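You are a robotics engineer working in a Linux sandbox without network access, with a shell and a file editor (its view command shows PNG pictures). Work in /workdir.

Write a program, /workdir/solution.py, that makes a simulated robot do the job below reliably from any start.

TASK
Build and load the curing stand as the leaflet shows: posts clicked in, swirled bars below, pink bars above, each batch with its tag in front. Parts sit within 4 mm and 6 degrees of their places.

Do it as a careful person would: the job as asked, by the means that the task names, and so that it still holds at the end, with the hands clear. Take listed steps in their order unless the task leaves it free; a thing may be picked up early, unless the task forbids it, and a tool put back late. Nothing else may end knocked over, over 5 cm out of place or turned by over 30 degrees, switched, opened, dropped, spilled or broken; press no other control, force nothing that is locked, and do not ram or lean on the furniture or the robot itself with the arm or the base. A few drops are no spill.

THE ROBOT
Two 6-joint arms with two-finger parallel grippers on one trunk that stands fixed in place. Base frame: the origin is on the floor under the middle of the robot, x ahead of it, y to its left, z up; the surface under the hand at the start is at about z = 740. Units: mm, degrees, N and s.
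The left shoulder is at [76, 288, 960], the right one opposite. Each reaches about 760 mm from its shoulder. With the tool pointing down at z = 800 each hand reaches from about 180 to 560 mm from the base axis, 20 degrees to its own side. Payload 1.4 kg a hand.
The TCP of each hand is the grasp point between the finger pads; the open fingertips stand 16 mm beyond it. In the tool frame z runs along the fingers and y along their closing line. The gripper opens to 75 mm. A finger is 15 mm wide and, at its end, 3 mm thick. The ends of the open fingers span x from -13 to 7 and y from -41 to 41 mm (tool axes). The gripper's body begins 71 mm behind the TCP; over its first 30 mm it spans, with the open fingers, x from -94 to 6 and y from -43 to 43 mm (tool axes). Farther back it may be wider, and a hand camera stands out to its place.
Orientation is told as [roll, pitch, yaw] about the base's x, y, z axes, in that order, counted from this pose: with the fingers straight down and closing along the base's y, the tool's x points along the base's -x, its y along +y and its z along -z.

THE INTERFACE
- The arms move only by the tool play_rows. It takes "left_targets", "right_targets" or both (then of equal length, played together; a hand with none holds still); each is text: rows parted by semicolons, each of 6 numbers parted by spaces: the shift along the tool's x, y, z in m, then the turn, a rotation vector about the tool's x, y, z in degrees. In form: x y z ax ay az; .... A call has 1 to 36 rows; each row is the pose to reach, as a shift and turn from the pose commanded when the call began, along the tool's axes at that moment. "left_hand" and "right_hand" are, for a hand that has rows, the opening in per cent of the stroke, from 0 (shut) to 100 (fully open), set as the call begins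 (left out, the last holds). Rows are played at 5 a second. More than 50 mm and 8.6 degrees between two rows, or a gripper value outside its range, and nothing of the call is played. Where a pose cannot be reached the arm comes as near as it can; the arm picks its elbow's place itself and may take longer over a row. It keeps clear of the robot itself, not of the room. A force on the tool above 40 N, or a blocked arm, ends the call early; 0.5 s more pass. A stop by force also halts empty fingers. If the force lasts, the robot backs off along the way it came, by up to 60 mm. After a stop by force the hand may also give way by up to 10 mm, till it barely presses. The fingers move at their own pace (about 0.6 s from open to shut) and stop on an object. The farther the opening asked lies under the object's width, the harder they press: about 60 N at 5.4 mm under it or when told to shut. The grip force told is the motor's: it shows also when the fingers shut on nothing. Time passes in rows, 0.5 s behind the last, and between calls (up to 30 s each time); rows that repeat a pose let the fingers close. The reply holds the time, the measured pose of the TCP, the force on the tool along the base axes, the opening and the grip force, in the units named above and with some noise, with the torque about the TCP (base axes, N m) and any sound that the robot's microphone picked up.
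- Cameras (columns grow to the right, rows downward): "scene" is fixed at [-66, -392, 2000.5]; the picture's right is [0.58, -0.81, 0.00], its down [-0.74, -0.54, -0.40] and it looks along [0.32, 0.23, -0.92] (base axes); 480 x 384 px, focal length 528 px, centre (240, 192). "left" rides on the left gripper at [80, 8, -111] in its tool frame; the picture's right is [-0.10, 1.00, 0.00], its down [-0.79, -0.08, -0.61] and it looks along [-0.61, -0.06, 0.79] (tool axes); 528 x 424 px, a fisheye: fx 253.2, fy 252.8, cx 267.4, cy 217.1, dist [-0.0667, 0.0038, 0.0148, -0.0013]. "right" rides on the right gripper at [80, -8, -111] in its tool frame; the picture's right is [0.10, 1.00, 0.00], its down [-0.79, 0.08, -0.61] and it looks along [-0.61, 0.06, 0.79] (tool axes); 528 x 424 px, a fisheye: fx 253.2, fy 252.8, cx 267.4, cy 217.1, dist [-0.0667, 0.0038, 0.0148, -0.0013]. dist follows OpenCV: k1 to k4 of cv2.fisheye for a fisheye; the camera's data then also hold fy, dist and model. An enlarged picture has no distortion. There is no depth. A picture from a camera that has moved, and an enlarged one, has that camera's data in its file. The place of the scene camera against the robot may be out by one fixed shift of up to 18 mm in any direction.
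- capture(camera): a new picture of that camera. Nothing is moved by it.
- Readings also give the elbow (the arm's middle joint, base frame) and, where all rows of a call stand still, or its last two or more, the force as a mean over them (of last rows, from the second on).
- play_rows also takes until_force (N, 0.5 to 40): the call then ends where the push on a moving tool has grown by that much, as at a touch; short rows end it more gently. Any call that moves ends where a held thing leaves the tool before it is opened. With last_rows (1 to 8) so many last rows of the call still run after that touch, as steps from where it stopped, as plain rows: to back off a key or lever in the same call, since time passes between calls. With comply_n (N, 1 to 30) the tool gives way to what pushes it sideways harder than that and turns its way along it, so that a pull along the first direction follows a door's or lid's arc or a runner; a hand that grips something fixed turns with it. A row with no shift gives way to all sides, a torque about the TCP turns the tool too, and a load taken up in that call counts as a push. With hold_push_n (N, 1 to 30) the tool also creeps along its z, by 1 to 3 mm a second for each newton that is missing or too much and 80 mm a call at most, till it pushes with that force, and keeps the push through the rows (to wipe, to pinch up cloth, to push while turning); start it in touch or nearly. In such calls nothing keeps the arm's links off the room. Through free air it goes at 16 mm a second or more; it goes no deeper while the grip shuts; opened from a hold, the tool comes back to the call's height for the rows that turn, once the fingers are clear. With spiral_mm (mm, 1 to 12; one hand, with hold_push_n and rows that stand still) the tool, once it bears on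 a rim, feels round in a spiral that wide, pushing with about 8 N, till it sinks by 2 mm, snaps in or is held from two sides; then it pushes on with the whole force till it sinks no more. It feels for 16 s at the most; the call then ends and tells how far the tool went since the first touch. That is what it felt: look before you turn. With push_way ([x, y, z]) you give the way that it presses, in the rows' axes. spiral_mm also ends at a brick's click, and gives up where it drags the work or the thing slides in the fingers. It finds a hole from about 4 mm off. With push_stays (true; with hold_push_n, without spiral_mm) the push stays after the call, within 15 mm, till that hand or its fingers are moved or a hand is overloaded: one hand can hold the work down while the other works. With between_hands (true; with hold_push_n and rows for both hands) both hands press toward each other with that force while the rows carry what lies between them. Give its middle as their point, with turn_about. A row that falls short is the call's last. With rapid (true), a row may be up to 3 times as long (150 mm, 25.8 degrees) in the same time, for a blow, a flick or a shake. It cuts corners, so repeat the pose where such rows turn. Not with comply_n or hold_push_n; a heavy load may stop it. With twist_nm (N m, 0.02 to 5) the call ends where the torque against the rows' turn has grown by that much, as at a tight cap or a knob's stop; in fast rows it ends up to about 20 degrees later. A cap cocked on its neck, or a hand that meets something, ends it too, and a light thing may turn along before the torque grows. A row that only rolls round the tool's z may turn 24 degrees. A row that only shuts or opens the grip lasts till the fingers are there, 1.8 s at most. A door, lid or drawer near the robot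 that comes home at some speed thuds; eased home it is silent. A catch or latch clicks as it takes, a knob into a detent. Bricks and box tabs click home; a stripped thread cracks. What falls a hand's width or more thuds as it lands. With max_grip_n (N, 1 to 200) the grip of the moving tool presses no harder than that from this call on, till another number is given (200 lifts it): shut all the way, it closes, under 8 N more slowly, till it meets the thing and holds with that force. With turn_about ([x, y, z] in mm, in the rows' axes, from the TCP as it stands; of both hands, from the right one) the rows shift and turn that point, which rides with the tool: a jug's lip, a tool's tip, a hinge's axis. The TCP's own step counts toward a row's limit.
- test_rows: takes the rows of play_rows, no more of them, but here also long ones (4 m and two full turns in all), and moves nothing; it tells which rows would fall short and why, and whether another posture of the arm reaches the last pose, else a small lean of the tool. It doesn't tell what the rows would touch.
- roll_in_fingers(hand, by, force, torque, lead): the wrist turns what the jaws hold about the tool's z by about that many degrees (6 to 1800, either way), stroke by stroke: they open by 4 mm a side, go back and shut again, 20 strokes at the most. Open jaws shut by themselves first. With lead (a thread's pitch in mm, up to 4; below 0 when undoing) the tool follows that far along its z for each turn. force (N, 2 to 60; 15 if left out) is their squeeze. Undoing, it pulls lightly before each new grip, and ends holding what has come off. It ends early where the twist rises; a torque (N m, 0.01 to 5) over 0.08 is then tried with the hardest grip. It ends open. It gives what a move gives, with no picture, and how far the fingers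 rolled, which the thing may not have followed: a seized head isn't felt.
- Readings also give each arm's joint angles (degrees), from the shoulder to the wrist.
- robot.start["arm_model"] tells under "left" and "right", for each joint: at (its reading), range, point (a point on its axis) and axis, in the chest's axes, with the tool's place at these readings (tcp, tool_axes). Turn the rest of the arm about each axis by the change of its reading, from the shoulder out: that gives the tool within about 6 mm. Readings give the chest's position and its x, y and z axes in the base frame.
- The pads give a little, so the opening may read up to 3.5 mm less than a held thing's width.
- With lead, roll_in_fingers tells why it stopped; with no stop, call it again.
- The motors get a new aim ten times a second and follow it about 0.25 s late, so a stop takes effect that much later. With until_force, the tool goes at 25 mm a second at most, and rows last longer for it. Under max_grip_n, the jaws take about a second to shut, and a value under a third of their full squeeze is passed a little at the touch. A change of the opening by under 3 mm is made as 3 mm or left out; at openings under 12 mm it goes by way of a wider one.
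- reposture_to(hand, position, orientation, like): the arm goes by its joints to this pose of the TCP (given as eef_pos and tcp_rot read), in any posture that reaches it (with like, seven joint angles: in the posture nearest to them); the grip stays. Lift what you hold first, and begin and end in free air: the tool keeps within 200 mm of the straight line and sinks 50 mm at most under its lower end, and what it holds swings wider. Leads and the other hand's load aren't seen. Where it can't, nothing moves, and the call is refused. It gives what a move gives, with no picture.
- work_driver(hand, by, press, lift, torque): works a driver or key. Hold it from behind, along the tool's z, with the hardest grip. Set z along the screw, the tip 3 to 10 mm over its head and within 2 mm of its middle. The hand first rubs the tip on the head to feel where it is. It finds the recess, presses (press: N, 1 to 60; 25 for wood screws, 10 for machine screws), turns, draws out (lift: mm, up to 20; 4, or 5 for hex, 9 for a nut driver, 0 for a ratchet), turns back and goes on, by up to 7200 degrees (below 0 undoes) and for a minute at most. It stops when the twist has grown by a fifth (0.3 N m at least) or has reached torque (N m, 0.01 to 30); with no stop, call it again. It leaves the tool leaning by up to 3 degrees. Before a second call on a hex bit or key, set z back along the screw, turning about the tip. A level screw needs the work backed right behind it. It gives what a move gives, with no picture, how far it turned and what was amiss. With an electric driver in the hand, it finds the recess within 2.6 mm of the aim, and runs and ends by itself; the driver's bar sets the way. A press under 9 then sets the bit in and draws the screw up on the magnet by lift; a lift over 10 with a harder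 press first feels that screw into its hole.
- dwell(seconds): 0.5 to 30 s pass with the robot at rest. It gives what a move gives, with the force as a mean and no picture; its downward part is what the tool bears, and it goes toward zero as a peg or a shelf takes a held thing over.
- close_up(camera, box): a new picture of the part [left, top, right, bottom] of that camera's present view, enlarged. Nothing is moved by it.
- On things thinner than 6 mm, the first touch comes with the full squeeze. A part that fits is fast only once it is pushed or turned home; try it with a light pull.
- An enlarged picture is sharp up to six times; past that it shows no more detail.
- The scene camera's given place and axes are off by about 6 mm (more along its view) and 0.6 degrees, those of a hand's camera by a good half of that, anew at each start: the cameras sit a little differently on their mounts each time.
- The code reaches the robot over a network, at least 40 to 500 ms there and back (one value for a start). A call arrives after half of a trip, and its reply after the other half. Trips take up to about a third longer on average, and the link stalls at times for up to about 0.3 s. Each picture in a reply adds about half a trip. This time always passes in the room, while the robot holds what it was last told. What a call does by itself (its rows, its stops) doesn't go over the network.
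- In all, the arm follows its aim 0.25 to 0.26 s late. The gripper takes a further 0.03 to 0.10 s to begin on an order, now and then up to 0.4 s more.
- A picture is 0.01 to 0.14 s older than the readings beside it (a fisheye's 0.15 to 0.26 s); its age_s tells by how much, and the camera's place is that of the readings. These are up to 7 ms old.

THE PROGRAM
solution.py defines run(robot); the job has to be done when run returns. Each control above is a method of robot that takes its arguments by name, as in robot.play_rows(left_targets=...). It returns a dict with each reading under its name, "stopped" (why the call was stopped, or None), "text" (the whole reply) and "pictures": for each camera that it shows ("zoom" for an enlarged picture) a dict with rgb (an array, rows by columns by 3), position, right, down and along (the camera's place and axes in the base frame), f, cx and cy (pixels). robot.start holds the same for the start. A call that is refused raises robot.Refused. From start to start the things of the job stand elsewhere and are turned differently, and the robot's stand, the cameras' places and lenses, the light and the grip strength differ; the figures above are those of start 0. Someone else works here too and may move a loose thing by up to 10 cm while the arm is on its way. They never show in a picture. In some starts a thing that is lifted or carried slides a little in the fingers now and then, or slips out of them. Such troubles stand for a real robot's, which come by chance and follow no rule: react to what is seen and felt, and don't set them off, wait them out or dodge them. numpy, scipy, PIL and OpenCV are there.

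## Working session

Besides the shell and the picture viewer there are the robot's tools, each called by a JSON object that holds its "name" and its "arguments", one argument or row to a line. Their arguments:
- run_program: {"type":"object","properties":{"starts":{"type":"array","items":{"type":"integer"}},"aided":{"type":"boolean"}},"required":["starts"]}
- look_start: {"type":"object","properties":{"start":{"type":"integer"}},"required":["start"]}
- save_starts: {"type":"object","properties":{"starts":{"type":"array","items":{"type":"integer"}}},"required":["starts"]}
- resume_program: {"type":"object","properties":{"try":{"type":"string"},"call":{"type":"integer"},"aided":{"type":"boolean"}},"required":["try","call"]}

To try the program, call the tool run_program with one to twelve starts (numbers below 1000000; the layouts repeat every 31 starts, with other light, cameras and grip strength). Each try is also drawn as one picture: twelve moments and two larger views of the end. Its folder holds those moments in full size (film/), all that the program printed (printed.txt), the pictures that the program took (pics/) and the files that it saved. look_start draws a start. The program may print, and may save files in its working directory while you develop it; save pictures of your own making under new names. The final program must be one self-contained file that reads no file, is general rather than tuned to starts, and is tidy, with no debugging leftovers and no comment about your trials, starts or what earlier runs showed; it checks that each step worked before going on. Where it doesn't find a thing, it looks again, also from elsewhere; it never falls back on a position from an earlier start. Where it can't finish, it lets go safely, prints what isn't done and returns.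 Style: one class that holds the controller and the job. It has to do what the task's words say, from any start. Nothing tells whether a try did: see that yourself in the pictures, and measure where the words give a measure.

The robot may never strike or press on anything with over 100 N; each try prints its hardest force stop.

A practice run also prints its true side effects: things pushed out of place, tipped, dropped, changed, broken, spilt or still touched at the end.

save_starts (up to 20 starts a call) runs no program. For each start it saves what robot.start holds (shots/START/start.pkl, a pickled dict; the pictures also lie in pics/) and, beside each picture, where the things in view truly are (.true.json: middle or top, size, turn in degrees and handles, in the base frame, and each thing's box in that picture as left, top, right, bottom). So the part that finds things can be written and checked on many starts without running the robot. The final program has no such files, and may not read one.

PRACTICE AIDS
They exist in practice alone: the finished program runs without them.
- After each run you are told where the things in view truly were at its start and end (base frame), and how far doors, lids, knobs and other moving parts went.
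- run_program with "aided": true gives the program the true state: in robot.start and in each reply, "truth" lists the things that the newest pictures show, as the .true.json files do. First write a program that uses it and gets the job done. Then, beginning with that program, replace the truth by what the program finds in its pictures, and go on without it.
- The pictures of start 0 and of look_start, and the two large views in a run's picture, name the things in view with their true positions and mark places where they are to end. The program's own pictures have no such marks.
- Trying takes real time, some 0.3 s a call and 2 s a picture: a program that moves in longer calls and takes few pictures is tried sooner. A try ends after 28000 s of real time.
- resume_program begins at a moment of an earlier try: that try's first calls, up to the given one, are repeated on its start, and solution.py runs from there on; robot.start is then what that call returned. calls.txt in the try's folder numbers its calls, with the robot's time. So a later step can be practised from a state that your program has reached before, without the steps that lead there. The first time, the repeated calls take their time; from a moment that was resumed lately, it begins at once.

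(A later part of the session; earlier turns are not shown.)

```bash
cd /workdir && ls runs/047_start15 && cat runs/047_start15/calls.txt | cut -c1-250 | head -40; cat dev.py
```

```text
calls.txt
ck0021_end.pkl
film
film.png
log.txt
pics
printed.txt
solution.py
1 1.2 s reposture_to
2 2.1 s reposture_to
3 3.0 s reposture_to
4 4.2 s play_rows
5 5.0 s reposture_to
6 5.8 s reposture_to
7 6.5 s reposture_to
8 6.6 s test_rows
9 8.4 s play_rows
10 8.5 s test_rows
11 9.3 s play_rows
12 9.3 s test_rows
13 10.1 s play_rows
14 10.2 s test_rows
15 11.0 s play_rows
16 11.1 s test_rows
17 12.4 s play_rows
18 13.3 s reposture_to
19 15.1 s play_rows
20 15.9 s reposture_to
21 16.9 s reposture_to
"""development wrapper: logs, overlays, checkpoints"""
import pickle,glob,time,os,traceback
import numpy as np
np.set_printoptions(precision=2,suppress=True,linewidth=220)
import core
from core import *
LOG=open('log.txt','w')
class Proxy:
    def __init__(s,r): s._r=r; s.n=0; s.start=r.start; s.Refused=r.Refused; s.truth=None
    def __getattr__(s,k):
        f=getattr(s._r,k)
        def g(**kw):
            s.n+=1; r=f(**kw)
            if 'truth' in r: s.truth=r['truth']
            return r
        return g
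def fmt(x):
    if isinstance(x,dict): return ' '.join(f'{k[0]}{fmt(v)}' for k,v in x.items())
    if isinstance(x,(float,np.floating)): return '%.2f'%x
    if isinstance(x,(np.ndarray,list,tuple)):
        try: return '['+' '.join('%.1f'%v if abs(v)>=3 else '%.2f'%v for v in np.ravel(x))+']'
        except Exception: return str(x)
    return str(x)
def draw(j,v,sc=2,extra=()):
    im=np.clip(v.image[:,:,::-1],0,255).astype(np.uint8); im=cv2.resize(im,None,fx=sc,fy=sc,interpolation=cv2.INTER_CUBIC)
    for p,T in [(p,j.pose_in(v,p)) for p in j.parts if p.T is not None]+list(extra):
        rows=j.showing(v,p,T)
        if not len(rows): continue
        w=borne_out(j.scan(v,rows,T,2)[0])
        for u,ww in zip(pixels_of(v,apply(T,rows[:,:3])),w):
            x,y=((u+.5)*sc).astype(int); im[max(y-1,0):y+1,max(x-1,0):x+1]=(255,0,0) if ww>.4 else (0,0,255)
    return im
class Dev(Job):
    def __init__(s,robot):
        s.pend=None; s.rec=[]
        super().__init__(Proxy(robot))
    def note(s,*w): print(s.robot.n,'%.0f'%s.reply['t'],*[fmt(x) for x in w],file=LOG,flush=True)
    def flush(s):
        if s.pend is not None:
            v,n=s.pend; s.pend=None
            cv2.imwrite('o%04d.jpg'%n,draw(s,v))
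            rec=dict(vars(v)); rec['lens']={k:x for k,x in v.lens.items() if k!='rgb'}; rec['image']=np.clip(v.image,0,255).astype(np.uint8)
            pickle.dump((rec,s.snapshot()),open('v%04d.pkl'%n,'wb'))
    def view_from(s,h,pic):
        s.flush(); v=super().view_from(h,pic); s.pend=(v,s.robot.n); return v
    def play(s,*a,**k):
        s.flush(); return super().play(*a,**k)
    def register(s,v,g=None):
        pre=s.true_pose(v.hand,v.read); super().register(v,g); s.note('look',v.hand,v.tool[:3,3],'jump',offset(pre,v.tool),v.support)
    def snapshot(s):
        d={k:v for k,v in vars(s).items() if k not in('robot','pend','rec')}; d['reply']={k:v for k,v in s.reply.items() if k!='pictures'}; return d
    def checkpoint(s,name):
        s.flush(); pickle.dump(s.snapshot(),open('ck%04d_%s.pkl'%(s.robot.n,name),'wb')); s.note('CHECKPOINT',name)
    @classmethod
    def restore(cls,robot,path):
        s=cls.__new__(cls); vars(s).update(pickle.load(open(path,'rb'))); s.pend=None; s.robot=Proxy(robot); s.defaults(); s.robot.n=int(os.path.basename(path)[2:6]); return s
    def zoomed(s,v,part,T,base,under):
        im=np.clip(v.image[:,:,::-1],0,255).astype(np.uint8).copy()
        for p,X in ((part,T),(base,under))[:2-(base is s.table)]:
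            rows=s.showing(v,p,X)
            if len(rows):
                for u,w in zip(pixels_of(v,apply(X,rows[:,:3])),borne_out(s.scan(v,rows,X,2)[0])): im[int(u[1]+.5),int(u[0]+.5)]=(255,255,0) if w>.4 else (0,0,255)
        cv2.imwrite('z%04d.png'%s.robot.n,im)
        rec=dict(vars(v)); rec['lens']={k:x for k,x in v.lens.items() if k!='rgb'}; rec['image']=np.clip(v.image,0,255).astype(np.uint8); rec['partT']=T; rec['under']=under
        pickle.dump((rec,s.snapshot()),open('v%04d.pkl'%s.robot.n,'wb'))
    def pulsed(s,h,q,step,pulse): s.note('  pulse',step,s.angles(h)-q)
    def defaults(s):
        for p in s.parts: vars(p).setdefault('failed',[]); vars(p).setdefault('origin',None)
        for k,v in dict(aim_doubt={hand: 4*LOST_AIM for hand in SIDE},stickiness={hand: np.array([0.15, 0.05, 0, 0, 0, 0]) for hand in SIDE}).items():
            if not hasattr(s,k): setattr(s,k,v)
def guarded(j,f):
    try: f()
    except Exception: traceback.print_exc(file=LOG); LOG.flush(); print(traceback.format_exc().split('\n')[-2][-150:])
    j.flush(); j.checkpoint('end')
```

```bash
cd /workdir && cat parts/f_job.py
```

```text
    # ------------------------------------------------------------ planning a transfer

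    def grasps(self, part, goal, awkward):
        """Ways to hold a part, the likeliest first; awkward ones (1 or 2) are off its middle, by the fingertips or steep.

        Each gives the hand, the part's turn at the pick and at the goal (it looks the same either way),
        the tool's pose in the part's frame, and how far the tool leans sideways at the pick."""
        def grasp(tilt, shift=(0, 0, 0), yaw=0):
            R = tool_turn(yaw, tilt)
            return pose(np.array([0, 0, part.style.height]) + shift - R @ PAD, R)

        def bearing(hand, T):
            return np.degrees(np.arctan2(*(T[:3, 3] - shoulder(hand))[1::-1])) - heading(T)

        hands = sorted(SIDE, key=lambda hand: -SIDE[hand] * (part.T[1, 3] + goal[1, 3]))
        if part.kind == 'post':
            swings = (0, 25, -25, 50, -50)
            return [(hand, bearing(hand, part.T) + a, bearing(hand, goal) + b, grasp(tilt), 0)
                    for tilt, hand, b, a in product((43, 50) if awkward else (15, 22, 29, 36), hands, swings, swings)]
        if part.kind == 'green shelf':
            return [(hand, 0, 0, grasp(tilt, (0, 48 * SIDE[hand] if awkward else 0, 0)), 0)
                    for tilt, hand in product((10, 5, 15, 0, 20, -5), hands)]
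        if part.style is FACE_STYLE:
            return [(hand, 0, 0, grasp(tilt, (0, -15, 0), 90), -lean) for lean, tilt, hand in
                    product((15, 18) if awkward else (0, 3, 6, 9, 12), (35, 40, 10, 0) if awkward == 2 else (25, 20, 30), hands)]
        if 'tag' in part.kind:
            return [(hand, 0, 0, grasp(tilt), lean) for lean, tilt, hand in
                    product((3, -3, 9, -9) if awkward else (0, 6, -6), (20, 25, 15, 30, 32.5, 35, 40), hands)]
        shifts = [(x, 0, 9 * bool(awkward)) for x in (0, -20, 20, -31, 31)[:1 + 2 * awkward]]
        leans = (17, -17, 21, -21) if awkward == 2 else (0, 7, -7, 14, -14)
        return [(hand, flip, 0, grasp(tilt, shift), lean) for lean, shift, tilt, hand, flip in
                product(leans, shifts, (10, 20, 0, 28, -10, 35), hands, (0, 180))]

    def in_reach(self, plan, spare):
        """Whether the arm reaches both ends of a plan with that much to spare."""
        pick, place, entry = self.ends(plan)
        return all(self.reaches(plan.hand, tool, margin + spare) for tool, margin in (
            (pick, 2), (place, 4), (entry, 3), (raised(pick, plan.part.style.clear), -1), (raised(entry, 15), 1)))

    def ends(self, plan):
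        """The tool's poses at the pick, at the seat and at the seat's mouth."""
        return (plan.part.T @ plan.taking, plan.base.T @ plan.seat @ plan.grasp,
                plan.base.T @ self.mouth(plan.part.kind, plan.seat) @ plan.grasp)

    @staticmethod
    def leeway(plan, opening):
        """How far fingers so wide open stay from the part as they pass it, and from its neighbours."""
        points, itself = hand_points(opening), solids([(plan.part.T, BOXES[plan.part.kind])])
        tools = [raised(plan.part.T @ plan.taking, z) for z in (0, 10, 20)]
        return (min(gap(apply(T, points[points[:, 2] > 12] if plan.brushing else points), itself) for T in tools),
                gap(apply(tools[0], points[points[:, 2] > -55]), plan.others))

    def fits(self, plan, spare):
        """Whether the hand has room at both ends of a plan, with that much to spare."""
        style = plan.part.style
        return (self.leeway(plan, plan.opening)[0] >= min(2.2 + spare / 3, 3.8, style.room)
                and all(self.clearance(plan.hand, raised(T, z), hand_points(opening), plan.others, max(spare - style.room, 0)) >= min(spare, style.room)
                        for T, opening in zip(self.ends(plan), (plan.opening, style.width + 8, style.width)) for z in (0, 15, 30)))

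    def plan(self, parts, base, *seats):
        """A way to bring one of the parts to one of the seats on the base, with room to spare if there is any; else None."""
        demands = (8, 0), (5, 0), (2.5, 0), (4, 1), (2, 1), (2, 2), (0.5, 0), (0.5, 1), (0.5, 2)
        for (spare, awkward), part, seat in product(demands, parts, seats):
            style, others, brushing = part.style, self.obstacles(part), awkward == 2 and 'bar' in part.kind
            for hand, turn, end_turn, grasp, lean in self.grasps(part, base.T @ seat, awkward):
                pad = apply(grasp, PAD)
                pivot = pad - (0, 0, 14 * brushing)
                leaning = nudged(pose(pivot), np.r_[0, 0, 0, lean * np.cross(grasp[:3, 1], [0, 0, 1])]) @ pose(-pivot)
                plan = Bag(hand=hand, part=part, base=base, seat=seat @ pose(R=rz(end_turn)), turn=pose(R=rz(turn)), grasp=grasp,
                           taking=pose(R=rz(turn)) @ leaning @ grasp, spare=spare, others=others, brushing=brushing)
                ends = self.ends(plan)[:2]
                if (any(joint_margin(joints(hand, T)) < -12 for T in ends) or any(np.allclose(plan.taking, T) for T in part.failed)
                        or not self.in_reach(plan, spare)):
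                    continue
                for plan.opening in sorted(style.width + OPENINGS, key=lambda opening: -min(self.leeway(plan, opening))):
                    if self.fits(plan, spare):
                        if self.route(hand, *(raised(T, style.depth + 10) for T in ends), self.loaded_hand(part, inv(grasp)), others):
                            self.note('plan', part.kind, part.number, hand, 'turn', turn, end_turn, 'tilt', np.degrees(np.arcsin(grasp[:3, 2] @ np.cross(grasp[:3, 1], [0, 0, 1]))), 'lean', lean, 'at', pad, 'open', plan.opening, 'spare', spare, self.leeway(plan, plan.opening), 'J3', self.posture(hand, raised(ends[0], style.clear))[2])
                            return plan
                        break
        return None

    # ------------------------------------------------------------ taking and setting parts

    def follow(self, view, part):
        """Refits a part that stands where it was last seen; False if it is not there."""
        if part.number < len(self.marks):
            return view.support.get(part.kind, 0) > 0.7
        fits = []
        for wide in (1, 3):
            T, support = self.fit([view], part, part.T, part.style.spread * wide)
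            self.note('follow', part.kind, part.number, offset(part.T, T), support)
            fits.append((support - 0.02 * (wide - 1), T))
            if support > 0.8:
                break
        support, T = max(fits, key=lambda fit: fit[0])
        if support > PROOF[part.kind]:
            self.set_at(part, part.base, T)
        return support > PROOF[part.kind]

    def approach(self, plan):
        """Looks at the part from just above it; False if the plan no longer suits what is seen."""
        hand, part, style = plan.hand, plan.part, plan.part.style
        self.travel(hand, raised(part.T @ plan.taking, style.clear), plan.opening)
        view = self.look(hand)
        if not self.follow(view, part):
            part.failed.append(plan.taking)
            raise Trouble('the %s is not where it was' % part.kind, part)
        for other in self.parts:
            if other is not part and other.T is not None and other.base is self.table and np.linalg.norm(offset(other.T, part.T)[:3]) < 90:
                self.follow(view, other)
        plan.others = self.obstacles(part)
        astray, spare = offset(view.tool, raised(part.T @ plan.taking, style.clear))[:3], 0.6 * min(plan.spare, 5)
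        return np.linalg.norm(astray) < 12 and self.in_reach(plan, spare) and self.fits(plan, spare)

    def check_grip(self, view, part, hanging):
        """Refits the held part: as a rule it has hardly moved; else it has turned or, if it hangs free, slid down."""
        play, start, best = part.style.play, view.tool @ part.grip, 0.5
        wide = np.maximum(3 * play, (4, 0, 0, 0, 6, 0))
        for slide, spread, enough in ((0, play, 1), (6, play, 0.88), (12, play, 0.88), (0, wide, 0.6), (10, wide, 0.6)):
            if best < enough and (hanging or not slide):
                T, support = self.fit([view], part, raised(start, -slide), spread, apply(view.tool, PAD))
                if support > best + 0.07:
                    self.note('grip', part.kind, offset(start, T), support)
                    part.grip, best = inv(view.tool) @ T, support

    def sight(self, view, part, base, hanging=False):
        """Measures the held part and its base in one view; gives the base's pose as the tool's readings would have it."""
        view.tool = self.true_pose(part.hand)
        self.check_grip(view, part, hanging)
        under = self.fit([view], base, base.T, (1.5, 1.5, 2, 0.3, 0.3, 0.3))[0]
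        if part.style.narrow:
            close, play = self.enlarged(view, self.foot(part)), part.style.play.clip(0, (0.3, 0.3, 0.3, 0.3, 1, 0.3))
            T, support = self.fit([close], part, view.tool @ part.grip, play, apply(view.tool, PAD))
            for rise in (2.3, -2.3) if 'tag' in part.kind and support < 0.8 else ():    # its top edges are easily mixed up
                other, share = self.fit([close], part, raised(view.tool @ part.grip, rise), play * [1, 1, 1, 1, 3, 1], apply(view.tool, PAD))
                T, support = (other, share) if share > support + 0.1 else (T, support)
            under = self.fit([close], base, under, (0.3, 0.3, 0.03, 0.01, 0.01, 0.02))[0]
            self.note('close', offset(view.tool @ part.grip, T), offset(base.T, under)[:3], support)
            self.zoomed(close, part, T, base, under)
            part.grip = inv(view.tool) @ T
        return under

    def zoomed(self, *a):
        pass

    def foot(self, part):
        return apply(self.true_pose(part.hand) @ part.grip, (0, 0, -part.style.foot))

    def take(self, plan):
        hand, part, style, aside = plan.hand, plan.part, plan.part.style, np.zeros(3)

        def pick(height=0.0):
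            return raised(part.T @ plan.taking, height)

        for _ in range(3):
            self.trim(hand, pose(aside) @ pick(style.clear), 1.5 * GRASP_SLACK)
            self.glide(hand, [raised(self.true_pose(hand), pick()[2, 3] - self.true_pose(hand)[2, 3])], 15)
            miss, across = offset(pick(), self.true_pose(hand)), unit(pick()[:3, 1] * [1, 1, 0])
            if miss[2] < 9:
                break
            self.note('BLOCKED', miss)
            aside = across * np.clip((aside - 0.6 * miss[:3]) @ across, -3, 3)
            self.glide(hand, [pose(aside) @ pick(style.clear)], 15)
        else:
            part.failed.append(plan.taking)
            raise Trouble('the fingers do not pass the %s' % part.kind, part)
        self.trim(hand, pick(), GRASP_SLACK, pulses=5)
        self.note('at grasp', offset(pick(), self.true_pose(hand)))
        step = offset(inv(plan.taking) @ plan.turn, inv(self.true_pose(hand)) @ part.T @ plan.turn) * [1, 0, 1, 0, 1, 0]
        self.set_fingers(hand, 0, style.force)
        self.note('closed', self.opening(hand), self.reply[hand + '_grip_force'])
        excess, drawn = self.opening(hand) - style.width, False
        if 'bar' in part.kind and part.base is self.table and (-4 if plan.brushing else 1) < excess < 8:
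            drawn = self.draw_out(plan)
        if drawn or not 0.5 * style.width < self.opening(hand) < style.width + (1 if 'bar' in part.kind else 2):
            part.failed.append(plan.taking)
            self.set_fingers(hand, plan.opening)
            self.glide(hand, [pick(style.clear)], 15)
            raise Trouble('the fingers have no good hold of the %s' % part.kind, part)
        plan.source, from_table, part.origin = pick(), part.base is self.table, (part.base, part.seat)
        part.hand, part.grip, part.base, part.done = hand, nudged(inv(plan.grasp), step), None, False
        if part.kind == 'swirled bar':
            view = self.look(hand)
            if from_table:
                self.find_foot(view, part)
            self.learn_stripes(view, part)
        self.glide(hand, [raised(plan.source, style.depth + 10)], 8)

    def draw_out(self, plan):
        """Shifts a bar that leaning fingers pinch askew away from the trunk, to where it can be taken squarely."""
        hand, bar, start = plan.hand, plan.part, self.true_pose(plan.hand)
        carried = np.r_[self.loaded_hand(bar, inv(start) @ bar.T), hand_points(plan.opening)]
        far = next((x for x in (30, 22, 15, 10) if gap(apply(pose((x, 0, 8)) @ start, carried), plan.others) > 4), 0)
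        self.glide(hand, [pose(step) @ start for step in ((0, 0, 3), (far, 0, 3), (far, 0, 0))], 8)
        self.set_at(bar, self.table, pose((far, 0, 0)) @ bar.T)
        self.note('drawn', far, self.opening(hand))
        return far > 0

    def hover(self, part, mouth):
        """The tool's pose from which the shoulder alone would swing the held part down to a pose."""
        return self.swung(part.hand, mouth @ inv(part.grip), HOVER)

    @staticmethod
    def mouth(kind, seat):
        """Where a part enters its seat; a post leans, so that the hole's rim guides the edge of its peg."""
        style = STYLES[kind]
        if kind == 'post':
            return seat @ pose((-POST_SHORT, 0, 0), ry(POST_LEAN)) @ pose((0, 0, style.foot))
        return raised(seat, style.depth)

    def line_up(self, part, base, mouth, slack):
        """Steers the held part, by sight, over the mouth of its seat."""
        hand = part.hand
        for k in range(6):
            view = self.look(hand)
            if view.support.get(base.kind, 0) < 0.5:
                raise Trouble('the %s is not where it was' % base.kind, base)
            hover = self.hover(part, self.sight(view, part, base, True) @ mouth)
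            tip = apply(part.grip, (0, 0, -part.style.foot))
            miss = self.misses(hand, self.read_pose(hand, hover), tip, True)[0]
            self.note('miss', miss)
            if k and (np.abs(miss) < 1.3 * slack).all():
                return
            if np.linalg.norm(miss * [1, 1, 0.5, 2, 2, 2]) > 12:
                self.travel(hand, raised(hover, 6))
            else:
                self.trim(hand, hover, slack, tip, True)

    def miss(self, part, T):
        """How far the held part is from a pose by the readings."""
        return offset(T, self.true_pose(part.hand) @ part.grip)

    def land(self, part, base, mouth):
        """Swings the lined-up part down and says whether it has entered.

        Resting on the rim it is at a known height, which shows how far its distance from the camera was misjudged."""
        hand, before = part.hand, np.inf
        for _ in range(3):
            self.swing(hand, min(-7 - self.miss(part, base.T @ mouth)[2], -5))
            view = self.capture(hand)
            under = self.sight(view, part, base)
            miss = self.miss(part, under @ mouth)
            flex = miss[2] - self.miss(part, base.T @ mouth)[2]
            self.note('in', self.miss(part, base.T @ mouth), 'seen', miss, self.reply[hand + '_wrist_force'])
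            if miss[2] < -3:
                return np.abs(miss[3:5]).max() < 5 and np.abs(miss[:2]).max() < (3 if part.style.narrow else 6)
            if flex > (0.8 if part.style.narrow else 1.6) or before - 0.7 < miss[2] < 1:
                ray = self.foot(part) - (view.tool @ view.mount)[:3, 3]
                if part.style.narrow and miss[2] < 7:
                    part.grip = inv(view.tool) @ pose(-ray * miss[2] / ray[2]) @ view.tool @ part.grip
                break
            before = miss[2]
        return False

    def feel_in(self, post, place):
        """Lands the leaning post, slides it on till its peg catches in the hole and rights it; says whether it has sunk in."""
        hand = post.hand
        for _ in range(3):
            height = self.foot(post)[2] - place[2, 3]
            if height < 0.3:
                break
            self.swing(hand, -4 - height)
        q, start, ahead = self.angles(hand), self.foot(post), place[:3, 0]
        way = unit(ahead @ self.misses(hand, self.reading(hand), apply(post.grip, (0, 0, -PEG_DOWN)), False)[1][:3, 3:5])
        leads = [friction(q) * np.r_[0, 1, 0, way + 1.2 * rock * way[::-1] * [1, -1], 0] for rock in (0, 1, 1, -1, -1, 0)]
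        for force in (1.0, 1.5, 2.0, 2.5, 3.0):
            self.play(hand, [self.aim_for(hand, q, lead, force * ahead - [0, 0, 3]) for lead in leads])
            self.note('slid', force, apply(inv(place), start), (self.foot(post) - start) @ place[:3, :3])
            if (self.foot(post) - start) @ ahead > 2.5:
                break
        upright = pose(self.foot(post) + [0, 0, PEG_DOWN - 3], place[:3, :3])
        self.glide(hand, [upright @ inv(post.grip)], 2.5, push=0.5 * ahead - [0, 0, 5])
        miss = self.miss(post, self.sight(self.capture(hand), post, self.bottom) @ inv(self.bottom.T) @ place)
        self.note('in', self.miss(post, place), 'seen', miss, self.reply[hand + '_wrist_force'])
        return miss[2] < PEG_DOWN - 4 and np.linalg.norm(miss[:2]) < 5

    def click_home(self, post, place):
        """Presses a post that stands in its hole, ever harder, till it clicks."""
        hand = post.hand
        self.glide(hand, [place @ inv(post.grip)], 6)
        self.note('down', self.miss(post, place), self.reply[hand + '_wrist_force'])
        q, force = self.angles(hand), 0
        for more in (10, 17, 21, 25, 29, 33):
            pressed = self.press(hand, q, np.r_[np.linspace(force, more, 4)[1:], more, more])
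            force, clicked = more, 'snap' in self.reply['text']
            self.note('press', force, self.miss(post, place), self.reply[hand + '_wrist_force'], clicked)
            if clicked or not pressed:
                break
        if pressed:
            self.press(hand, self.angles(hand), np.linspace(force, 0, 6)[1:])
        return clicked

    def put(self, part, base, seat):
        """Lands the held part lightly on its seat, time and again and ever farther from the middle, until it goes in."""
        hand, style, mouth = part.hand, part.style, self.mouth(part.kind, seat)
        self.travel(hand, raised(self.hover(part, base.T @ mouth), 6))
        outward = unit((seat[:3, 3] - apply(inv(base.T), shoulder(hand)))[:2])
        for aside in SEARCH * style.stride + style.ahead * outward:
            self.line_up(part, base, pose((*aside, 0)) @ mouth, style.slack)
            if part.kind == 'post':
                if self.feel_in(part, base.T @ seat) and self.click_home(part, base.T @ seat):
                    return
            elif self.land(part, base, mouth) and self.lower(part, base, seat):
                return
            height = self.miss(part, base.T @ mouth)[2]
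            if height < -4 or part.kind == 'post':
                self.glide(hand, [raised(self.true_pose(hand), HOVER + 4 - height)], 10)
            else:
                self.swing(hand, max(HOVER + 2 - height, 5))
        raise Trouble('the %s does not go in' % part.kind)

    def stand(self, tag, seat):
        """Sets a tag down between the barely open fingers, and rights it with them till it is seen to stand by itself."""
        hand = tag.hand
        self.travel(hand, raised(self.table.T @ seat, 16) @ inv(tag.grip))
        for height in (8, 1.5):
            self.look(hand)
            self.trim(hand, raised(self.table.T @ seat, height) @ inv(tag.grip), np.array([4, 4, 1.5, 0.7, 0.7, 3]), pulses=6)
        self.note('stand', self.miss(tag, self.table.T @ seat), self.reply[hand + '_wrist_force'])
        for _ in range(6):
            self.set_fingers(hand, CAGE)
            self.play(hand, [self.aim[hand]] * 3)
            view = self.capture(hand)
            close = self.enlarged(view, self.foot(tag))
            T, support = self.fit([close], tag, view.tool @ tag.grip, (1, 1, 1.5, 0.5, 2, 0.5), self.foot(tag))
            self.note('cage', self.opening(hand), offset(view.tool @ tag.grip, T), np.degrees(T[2, 0]), support)
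            if support > 0.7 and abs(T[2, 0]) < np.radians(1.3):
                return
            self.set_fingers(hand, 0)
        raise Trouble('the %s does not stand' % tag.kind)

    def lower(self, part, base, seat):
        """Lowers a part that has entered its seat and says whether it has reached the bottom."""
        hand = part.hand
        for beyond in (2, 7):
            self.glide(hand, [raised(base.T @ seat, -beyond) @ inv(part.grip)], 6)
            self.note('down', self.miss(part, base.T @ seat), self.reply[hand + '_wrist_force'])
            if self.miss(part, base.T @ seat)[2] < 1.5:
                break
        miss = self.miss(part, self.sight(self.capture(hand), part, base) @ seat)
        self.note('seen', miss)
        return self.sits(part.kind, miss)

    @staticmethod
    def sits(kind, miss):
        """Whether a part that misses its seat by so much is down in it at every corner."""
        rise = miss[2] + np.radians(np.abs(miss[3:5])) @ BOXES[kind][:, 1, 1::-1].max(0)
        return -3.5 < miss[2] and rise < 3.5 and np.linalg.norm(miss[:2]) < 4 and np.abs(miss[3:]).max() < 5

    def let_go(self, part, base, seat):
        """Opens the fingers, draws back and sees whether the part sits in its place."""
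        hand, style = part.hand, part.style
        if base is self.table:
            T = inv(base.T) @ self.true_pose(hand) @ part.grip
            seat = pose((*T[:2, 3], seat[2, 3]), rz(heading(T)))
        part.hand = part.stripes = None
        self.set_in(part, base, seat)
        self.set_fingers(hand, style.width + (22 if base is self.table else 9))
        if part is self.green:
            self.doubt(part, 5 * LYING, afresh=True)
        self.doubt(self.bottom, LYING)
        self.glide(hand, [raised(self.true_pose(hand), style.clear)], 12)
        view = self.look(hand)
        if part.kind != 'post':
            self.check_seat(view, part)
        part.done = base is not self.table

    def check_seat(self, view, part):
        """Raises Trouble unless the part is seen in its seat; another pose has to fit clearly better to be believed."""
        fits = [self.fit([view], part, part.T, spread) for spread in ((1, 1, 0.5, 0.5, 1, 1), (2, 2, 4, 4, 4, 3))]
        T, support = max(fits, key=lambda fit: fit[1] + 0.2 * self.sits(part.kind, offset(part.T, fit[0])))
        self.note('result', part.kind, offset(part.T, T), support)
        if support < PROOF[part.kind] - 0.1:
            raise Trouble('the %s is not seen in its place' % part.kind, part)
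        if not self.sits(part.kind, offset(part.T, T)):
            self.set_at(part, part.base, T)
            raise Trouble('the %s sits badly' % part.kind)

    def transfer(self, planner):
        """Carries out what the planner proposes, asking it anew where a close look shows things otherwise."""
        if not self.held(self.task.hand):
            for k in range(5):
                plan = planner()
                if plan is None:
                    raise Trouble('no arm reaches')
                self.task = plan
                if k == 0:
                    self.checkpoint(plan.part.kind.replace(' ', '_'))
                if self.approach(plan):
                    break
            self.take(plan)
        part, base, seat = self.task.part, self.task.base, self.task.seat
        if base is self.table:
            self.stand(part, seat)
        else:
            self.put(part, base, seat)
        self.let_go(part, base, seat)

    # ------------------------------------------------------------ the leaflet's steps

    def next_bar(self, shelf, kind):
        """Fills the pockets from the far end; a pocket beyond the first arm's reach is served by way of a nearer one."""
        seats, bars = [pose((0, y, POCKET_FLOOR + BAR[2])) for y in POCKETS], self.of_kind(kind)
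        loose = sorted((bar for bar in bars if not bar.done), key=lambda bar: (bar.base is not shelf, bar.T[0, 3]))
        filled = {np.abs(POCKETS - bar.seat[1, 3]).argmin(): bar for bar in bars if bar.done}
        side = 1 if kind == BATCH['left'] else -1
        empty = sorted((k for k in range(6) if k not in filled), key=lambda k: side * k)
        passing = [bar for k, bar in filled.items() if side * k > side * empty[0]]
        plan = self.plan(passing + loose, shelf, seats[empty[0]])
        for k in empty[1:]:
            plan = plan or self.plan(loose, shelf, seats[k])
        return plan

    def next_post(self):
        posts = self.of_kind('post')
        x, y = HOLES[sum(post.done for post in posts)]
        loose = sorted((post for post in posts if not post.done), key=lambda post: (post.base is self.rack, -y * post.T[1, 3]))
        return self.plan(loose, self.bottom, pose((x, y, SHELF_TOP)))

    def aside(self, tag):
        """A plan to stand a tag on the table: where the swirled bars were, or else beyond the pink ones."""
        def spots(xs, ys, yaws):
            return [pose((x, self.bottom.T[1, 3] + y, TABLE + TAG[2]), rz(yaw)) for y, x, yaw in product(ys, xs, yaws)]

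        obstacles, room = self.obstacles(tag), lattice((-25, -35, 0), (25, 35, 30), 10)
        beyond = sorted(spots(range(355, 480, 20), range(-380, -345, 5), (-90,)), key=lambda T: -gap(apply(T, room), obstacles, 40.0))
        return self.plan([tag], self.table, *(inv(self.table.T) @ T for T in spots((325,), (245,), (0,)) + beyond[:3]))

    def fill(self, kind, planner, finished=lambda part: part.done):
        troubles = 0
        while not all(finished(part) for part in self.parts if part.kind == kind):
            try:
                self.transfer(planner)
            except Trouble as trouble:
                self.note('TROUBLE', trouble)
                self.checkpoint('trouble')
                troubles += 1
                if troubles > 7:
                    raise
                self.recover(trouble.missing)

    def recover(self, missing):
        """Draws the working hand up, and looks for what has gone missing."""
        hand, tool = self.task.hand, self.true_pose(self.task.hand)
        for rise in 45, 30, 15:
            if tool[2, 3] + rise < 960 and self.reaches(hand, raised(tool, rise), 0):
                self.glide(hand, [raised(tool, rise)], 12)
                break
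        if missing is None:
            self.look(hand)
        elif missing.number < len(self.marks):
            self.refind_mark(missing, hand)
        else:
            self.refind_part(missing, hand)

    def give_up(self):
        """Sets what is held down where it came from, and takes the hands away."""
        hand, part = self.task.hand, self.held(self.task.hand)
        if part:
            with suppress(Trouble):
                self.travel(hand, raised(self.task.source, part.style.depth + 10))
                self.glide(hand, [self.task.source], 8)
            part.hand = None
            self.set_fingers(hand, part.style.width + 12)
            self.glide(hand, [raised(self.true_pose(hand), part.style.clear)], 12)
        self.rest()

    def rest(self):
        for hand in SIDE:
            self.travel(hand, REST[hand])

    def checkpoint(self, name):
        pass

    def build(self):
        bottom, green, slot = self.bottom, self.green, pose((SLOT_X, 0, SLOT_FLOOR + TAG[2]))
        swirl_tag, rose_tag = self.of_kind('swirl tag'), self.of_kind('rose tag')
        self.fill('swirled bar', lambda: self.next_bar(bottom, 'swirled bar'))
        self.fill('swirl tag', lambda: self.plan(swirl_tag, bottom, slot))
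        # The built stand bars the way to the rack, so the rose tag waits on the table for its turn.
        rose_tag[0].style = FACE_STYLE
        self.fill('rose tag', lambda: self.aside(rose_tag[0]), lambda tag: tag.base is self.table)
        rose_tag[0].style = TAG_STYLE
        self.fill('post', self.next_post)
        self.fill('green shelf', lambda: self.plan([green], bottom, pose((0, 0, SHELF_TOP + POST_BODY))))
        self.fill('pink bar', lambda: self.next_bar(green, 'pink bar'))
        self.fill('rose tag', lambda: self.plan(rose_tag, green, slot))
        self.rest()

    def work(self):
        try:
            self.survey()
            self.build()
        except (Trouble, self.robot.Refused) as trouble:
            self.note('GIVEUP', trouble)
            undone = Counter(PARTS) - Counter(part.kind for part in self.parts if part.done)
            print('Stopped because %s. Not in place: %s.' % (trouble, ', '.join('%s (%d)' % item for item in undone.items()) or 'nothing'))
            with suppress(Trouble, self.robot.Refused):
                self.give_up()
        else:
            print('The stand is built and loaded.')


def run(robot):
    Job(robot).work()
```

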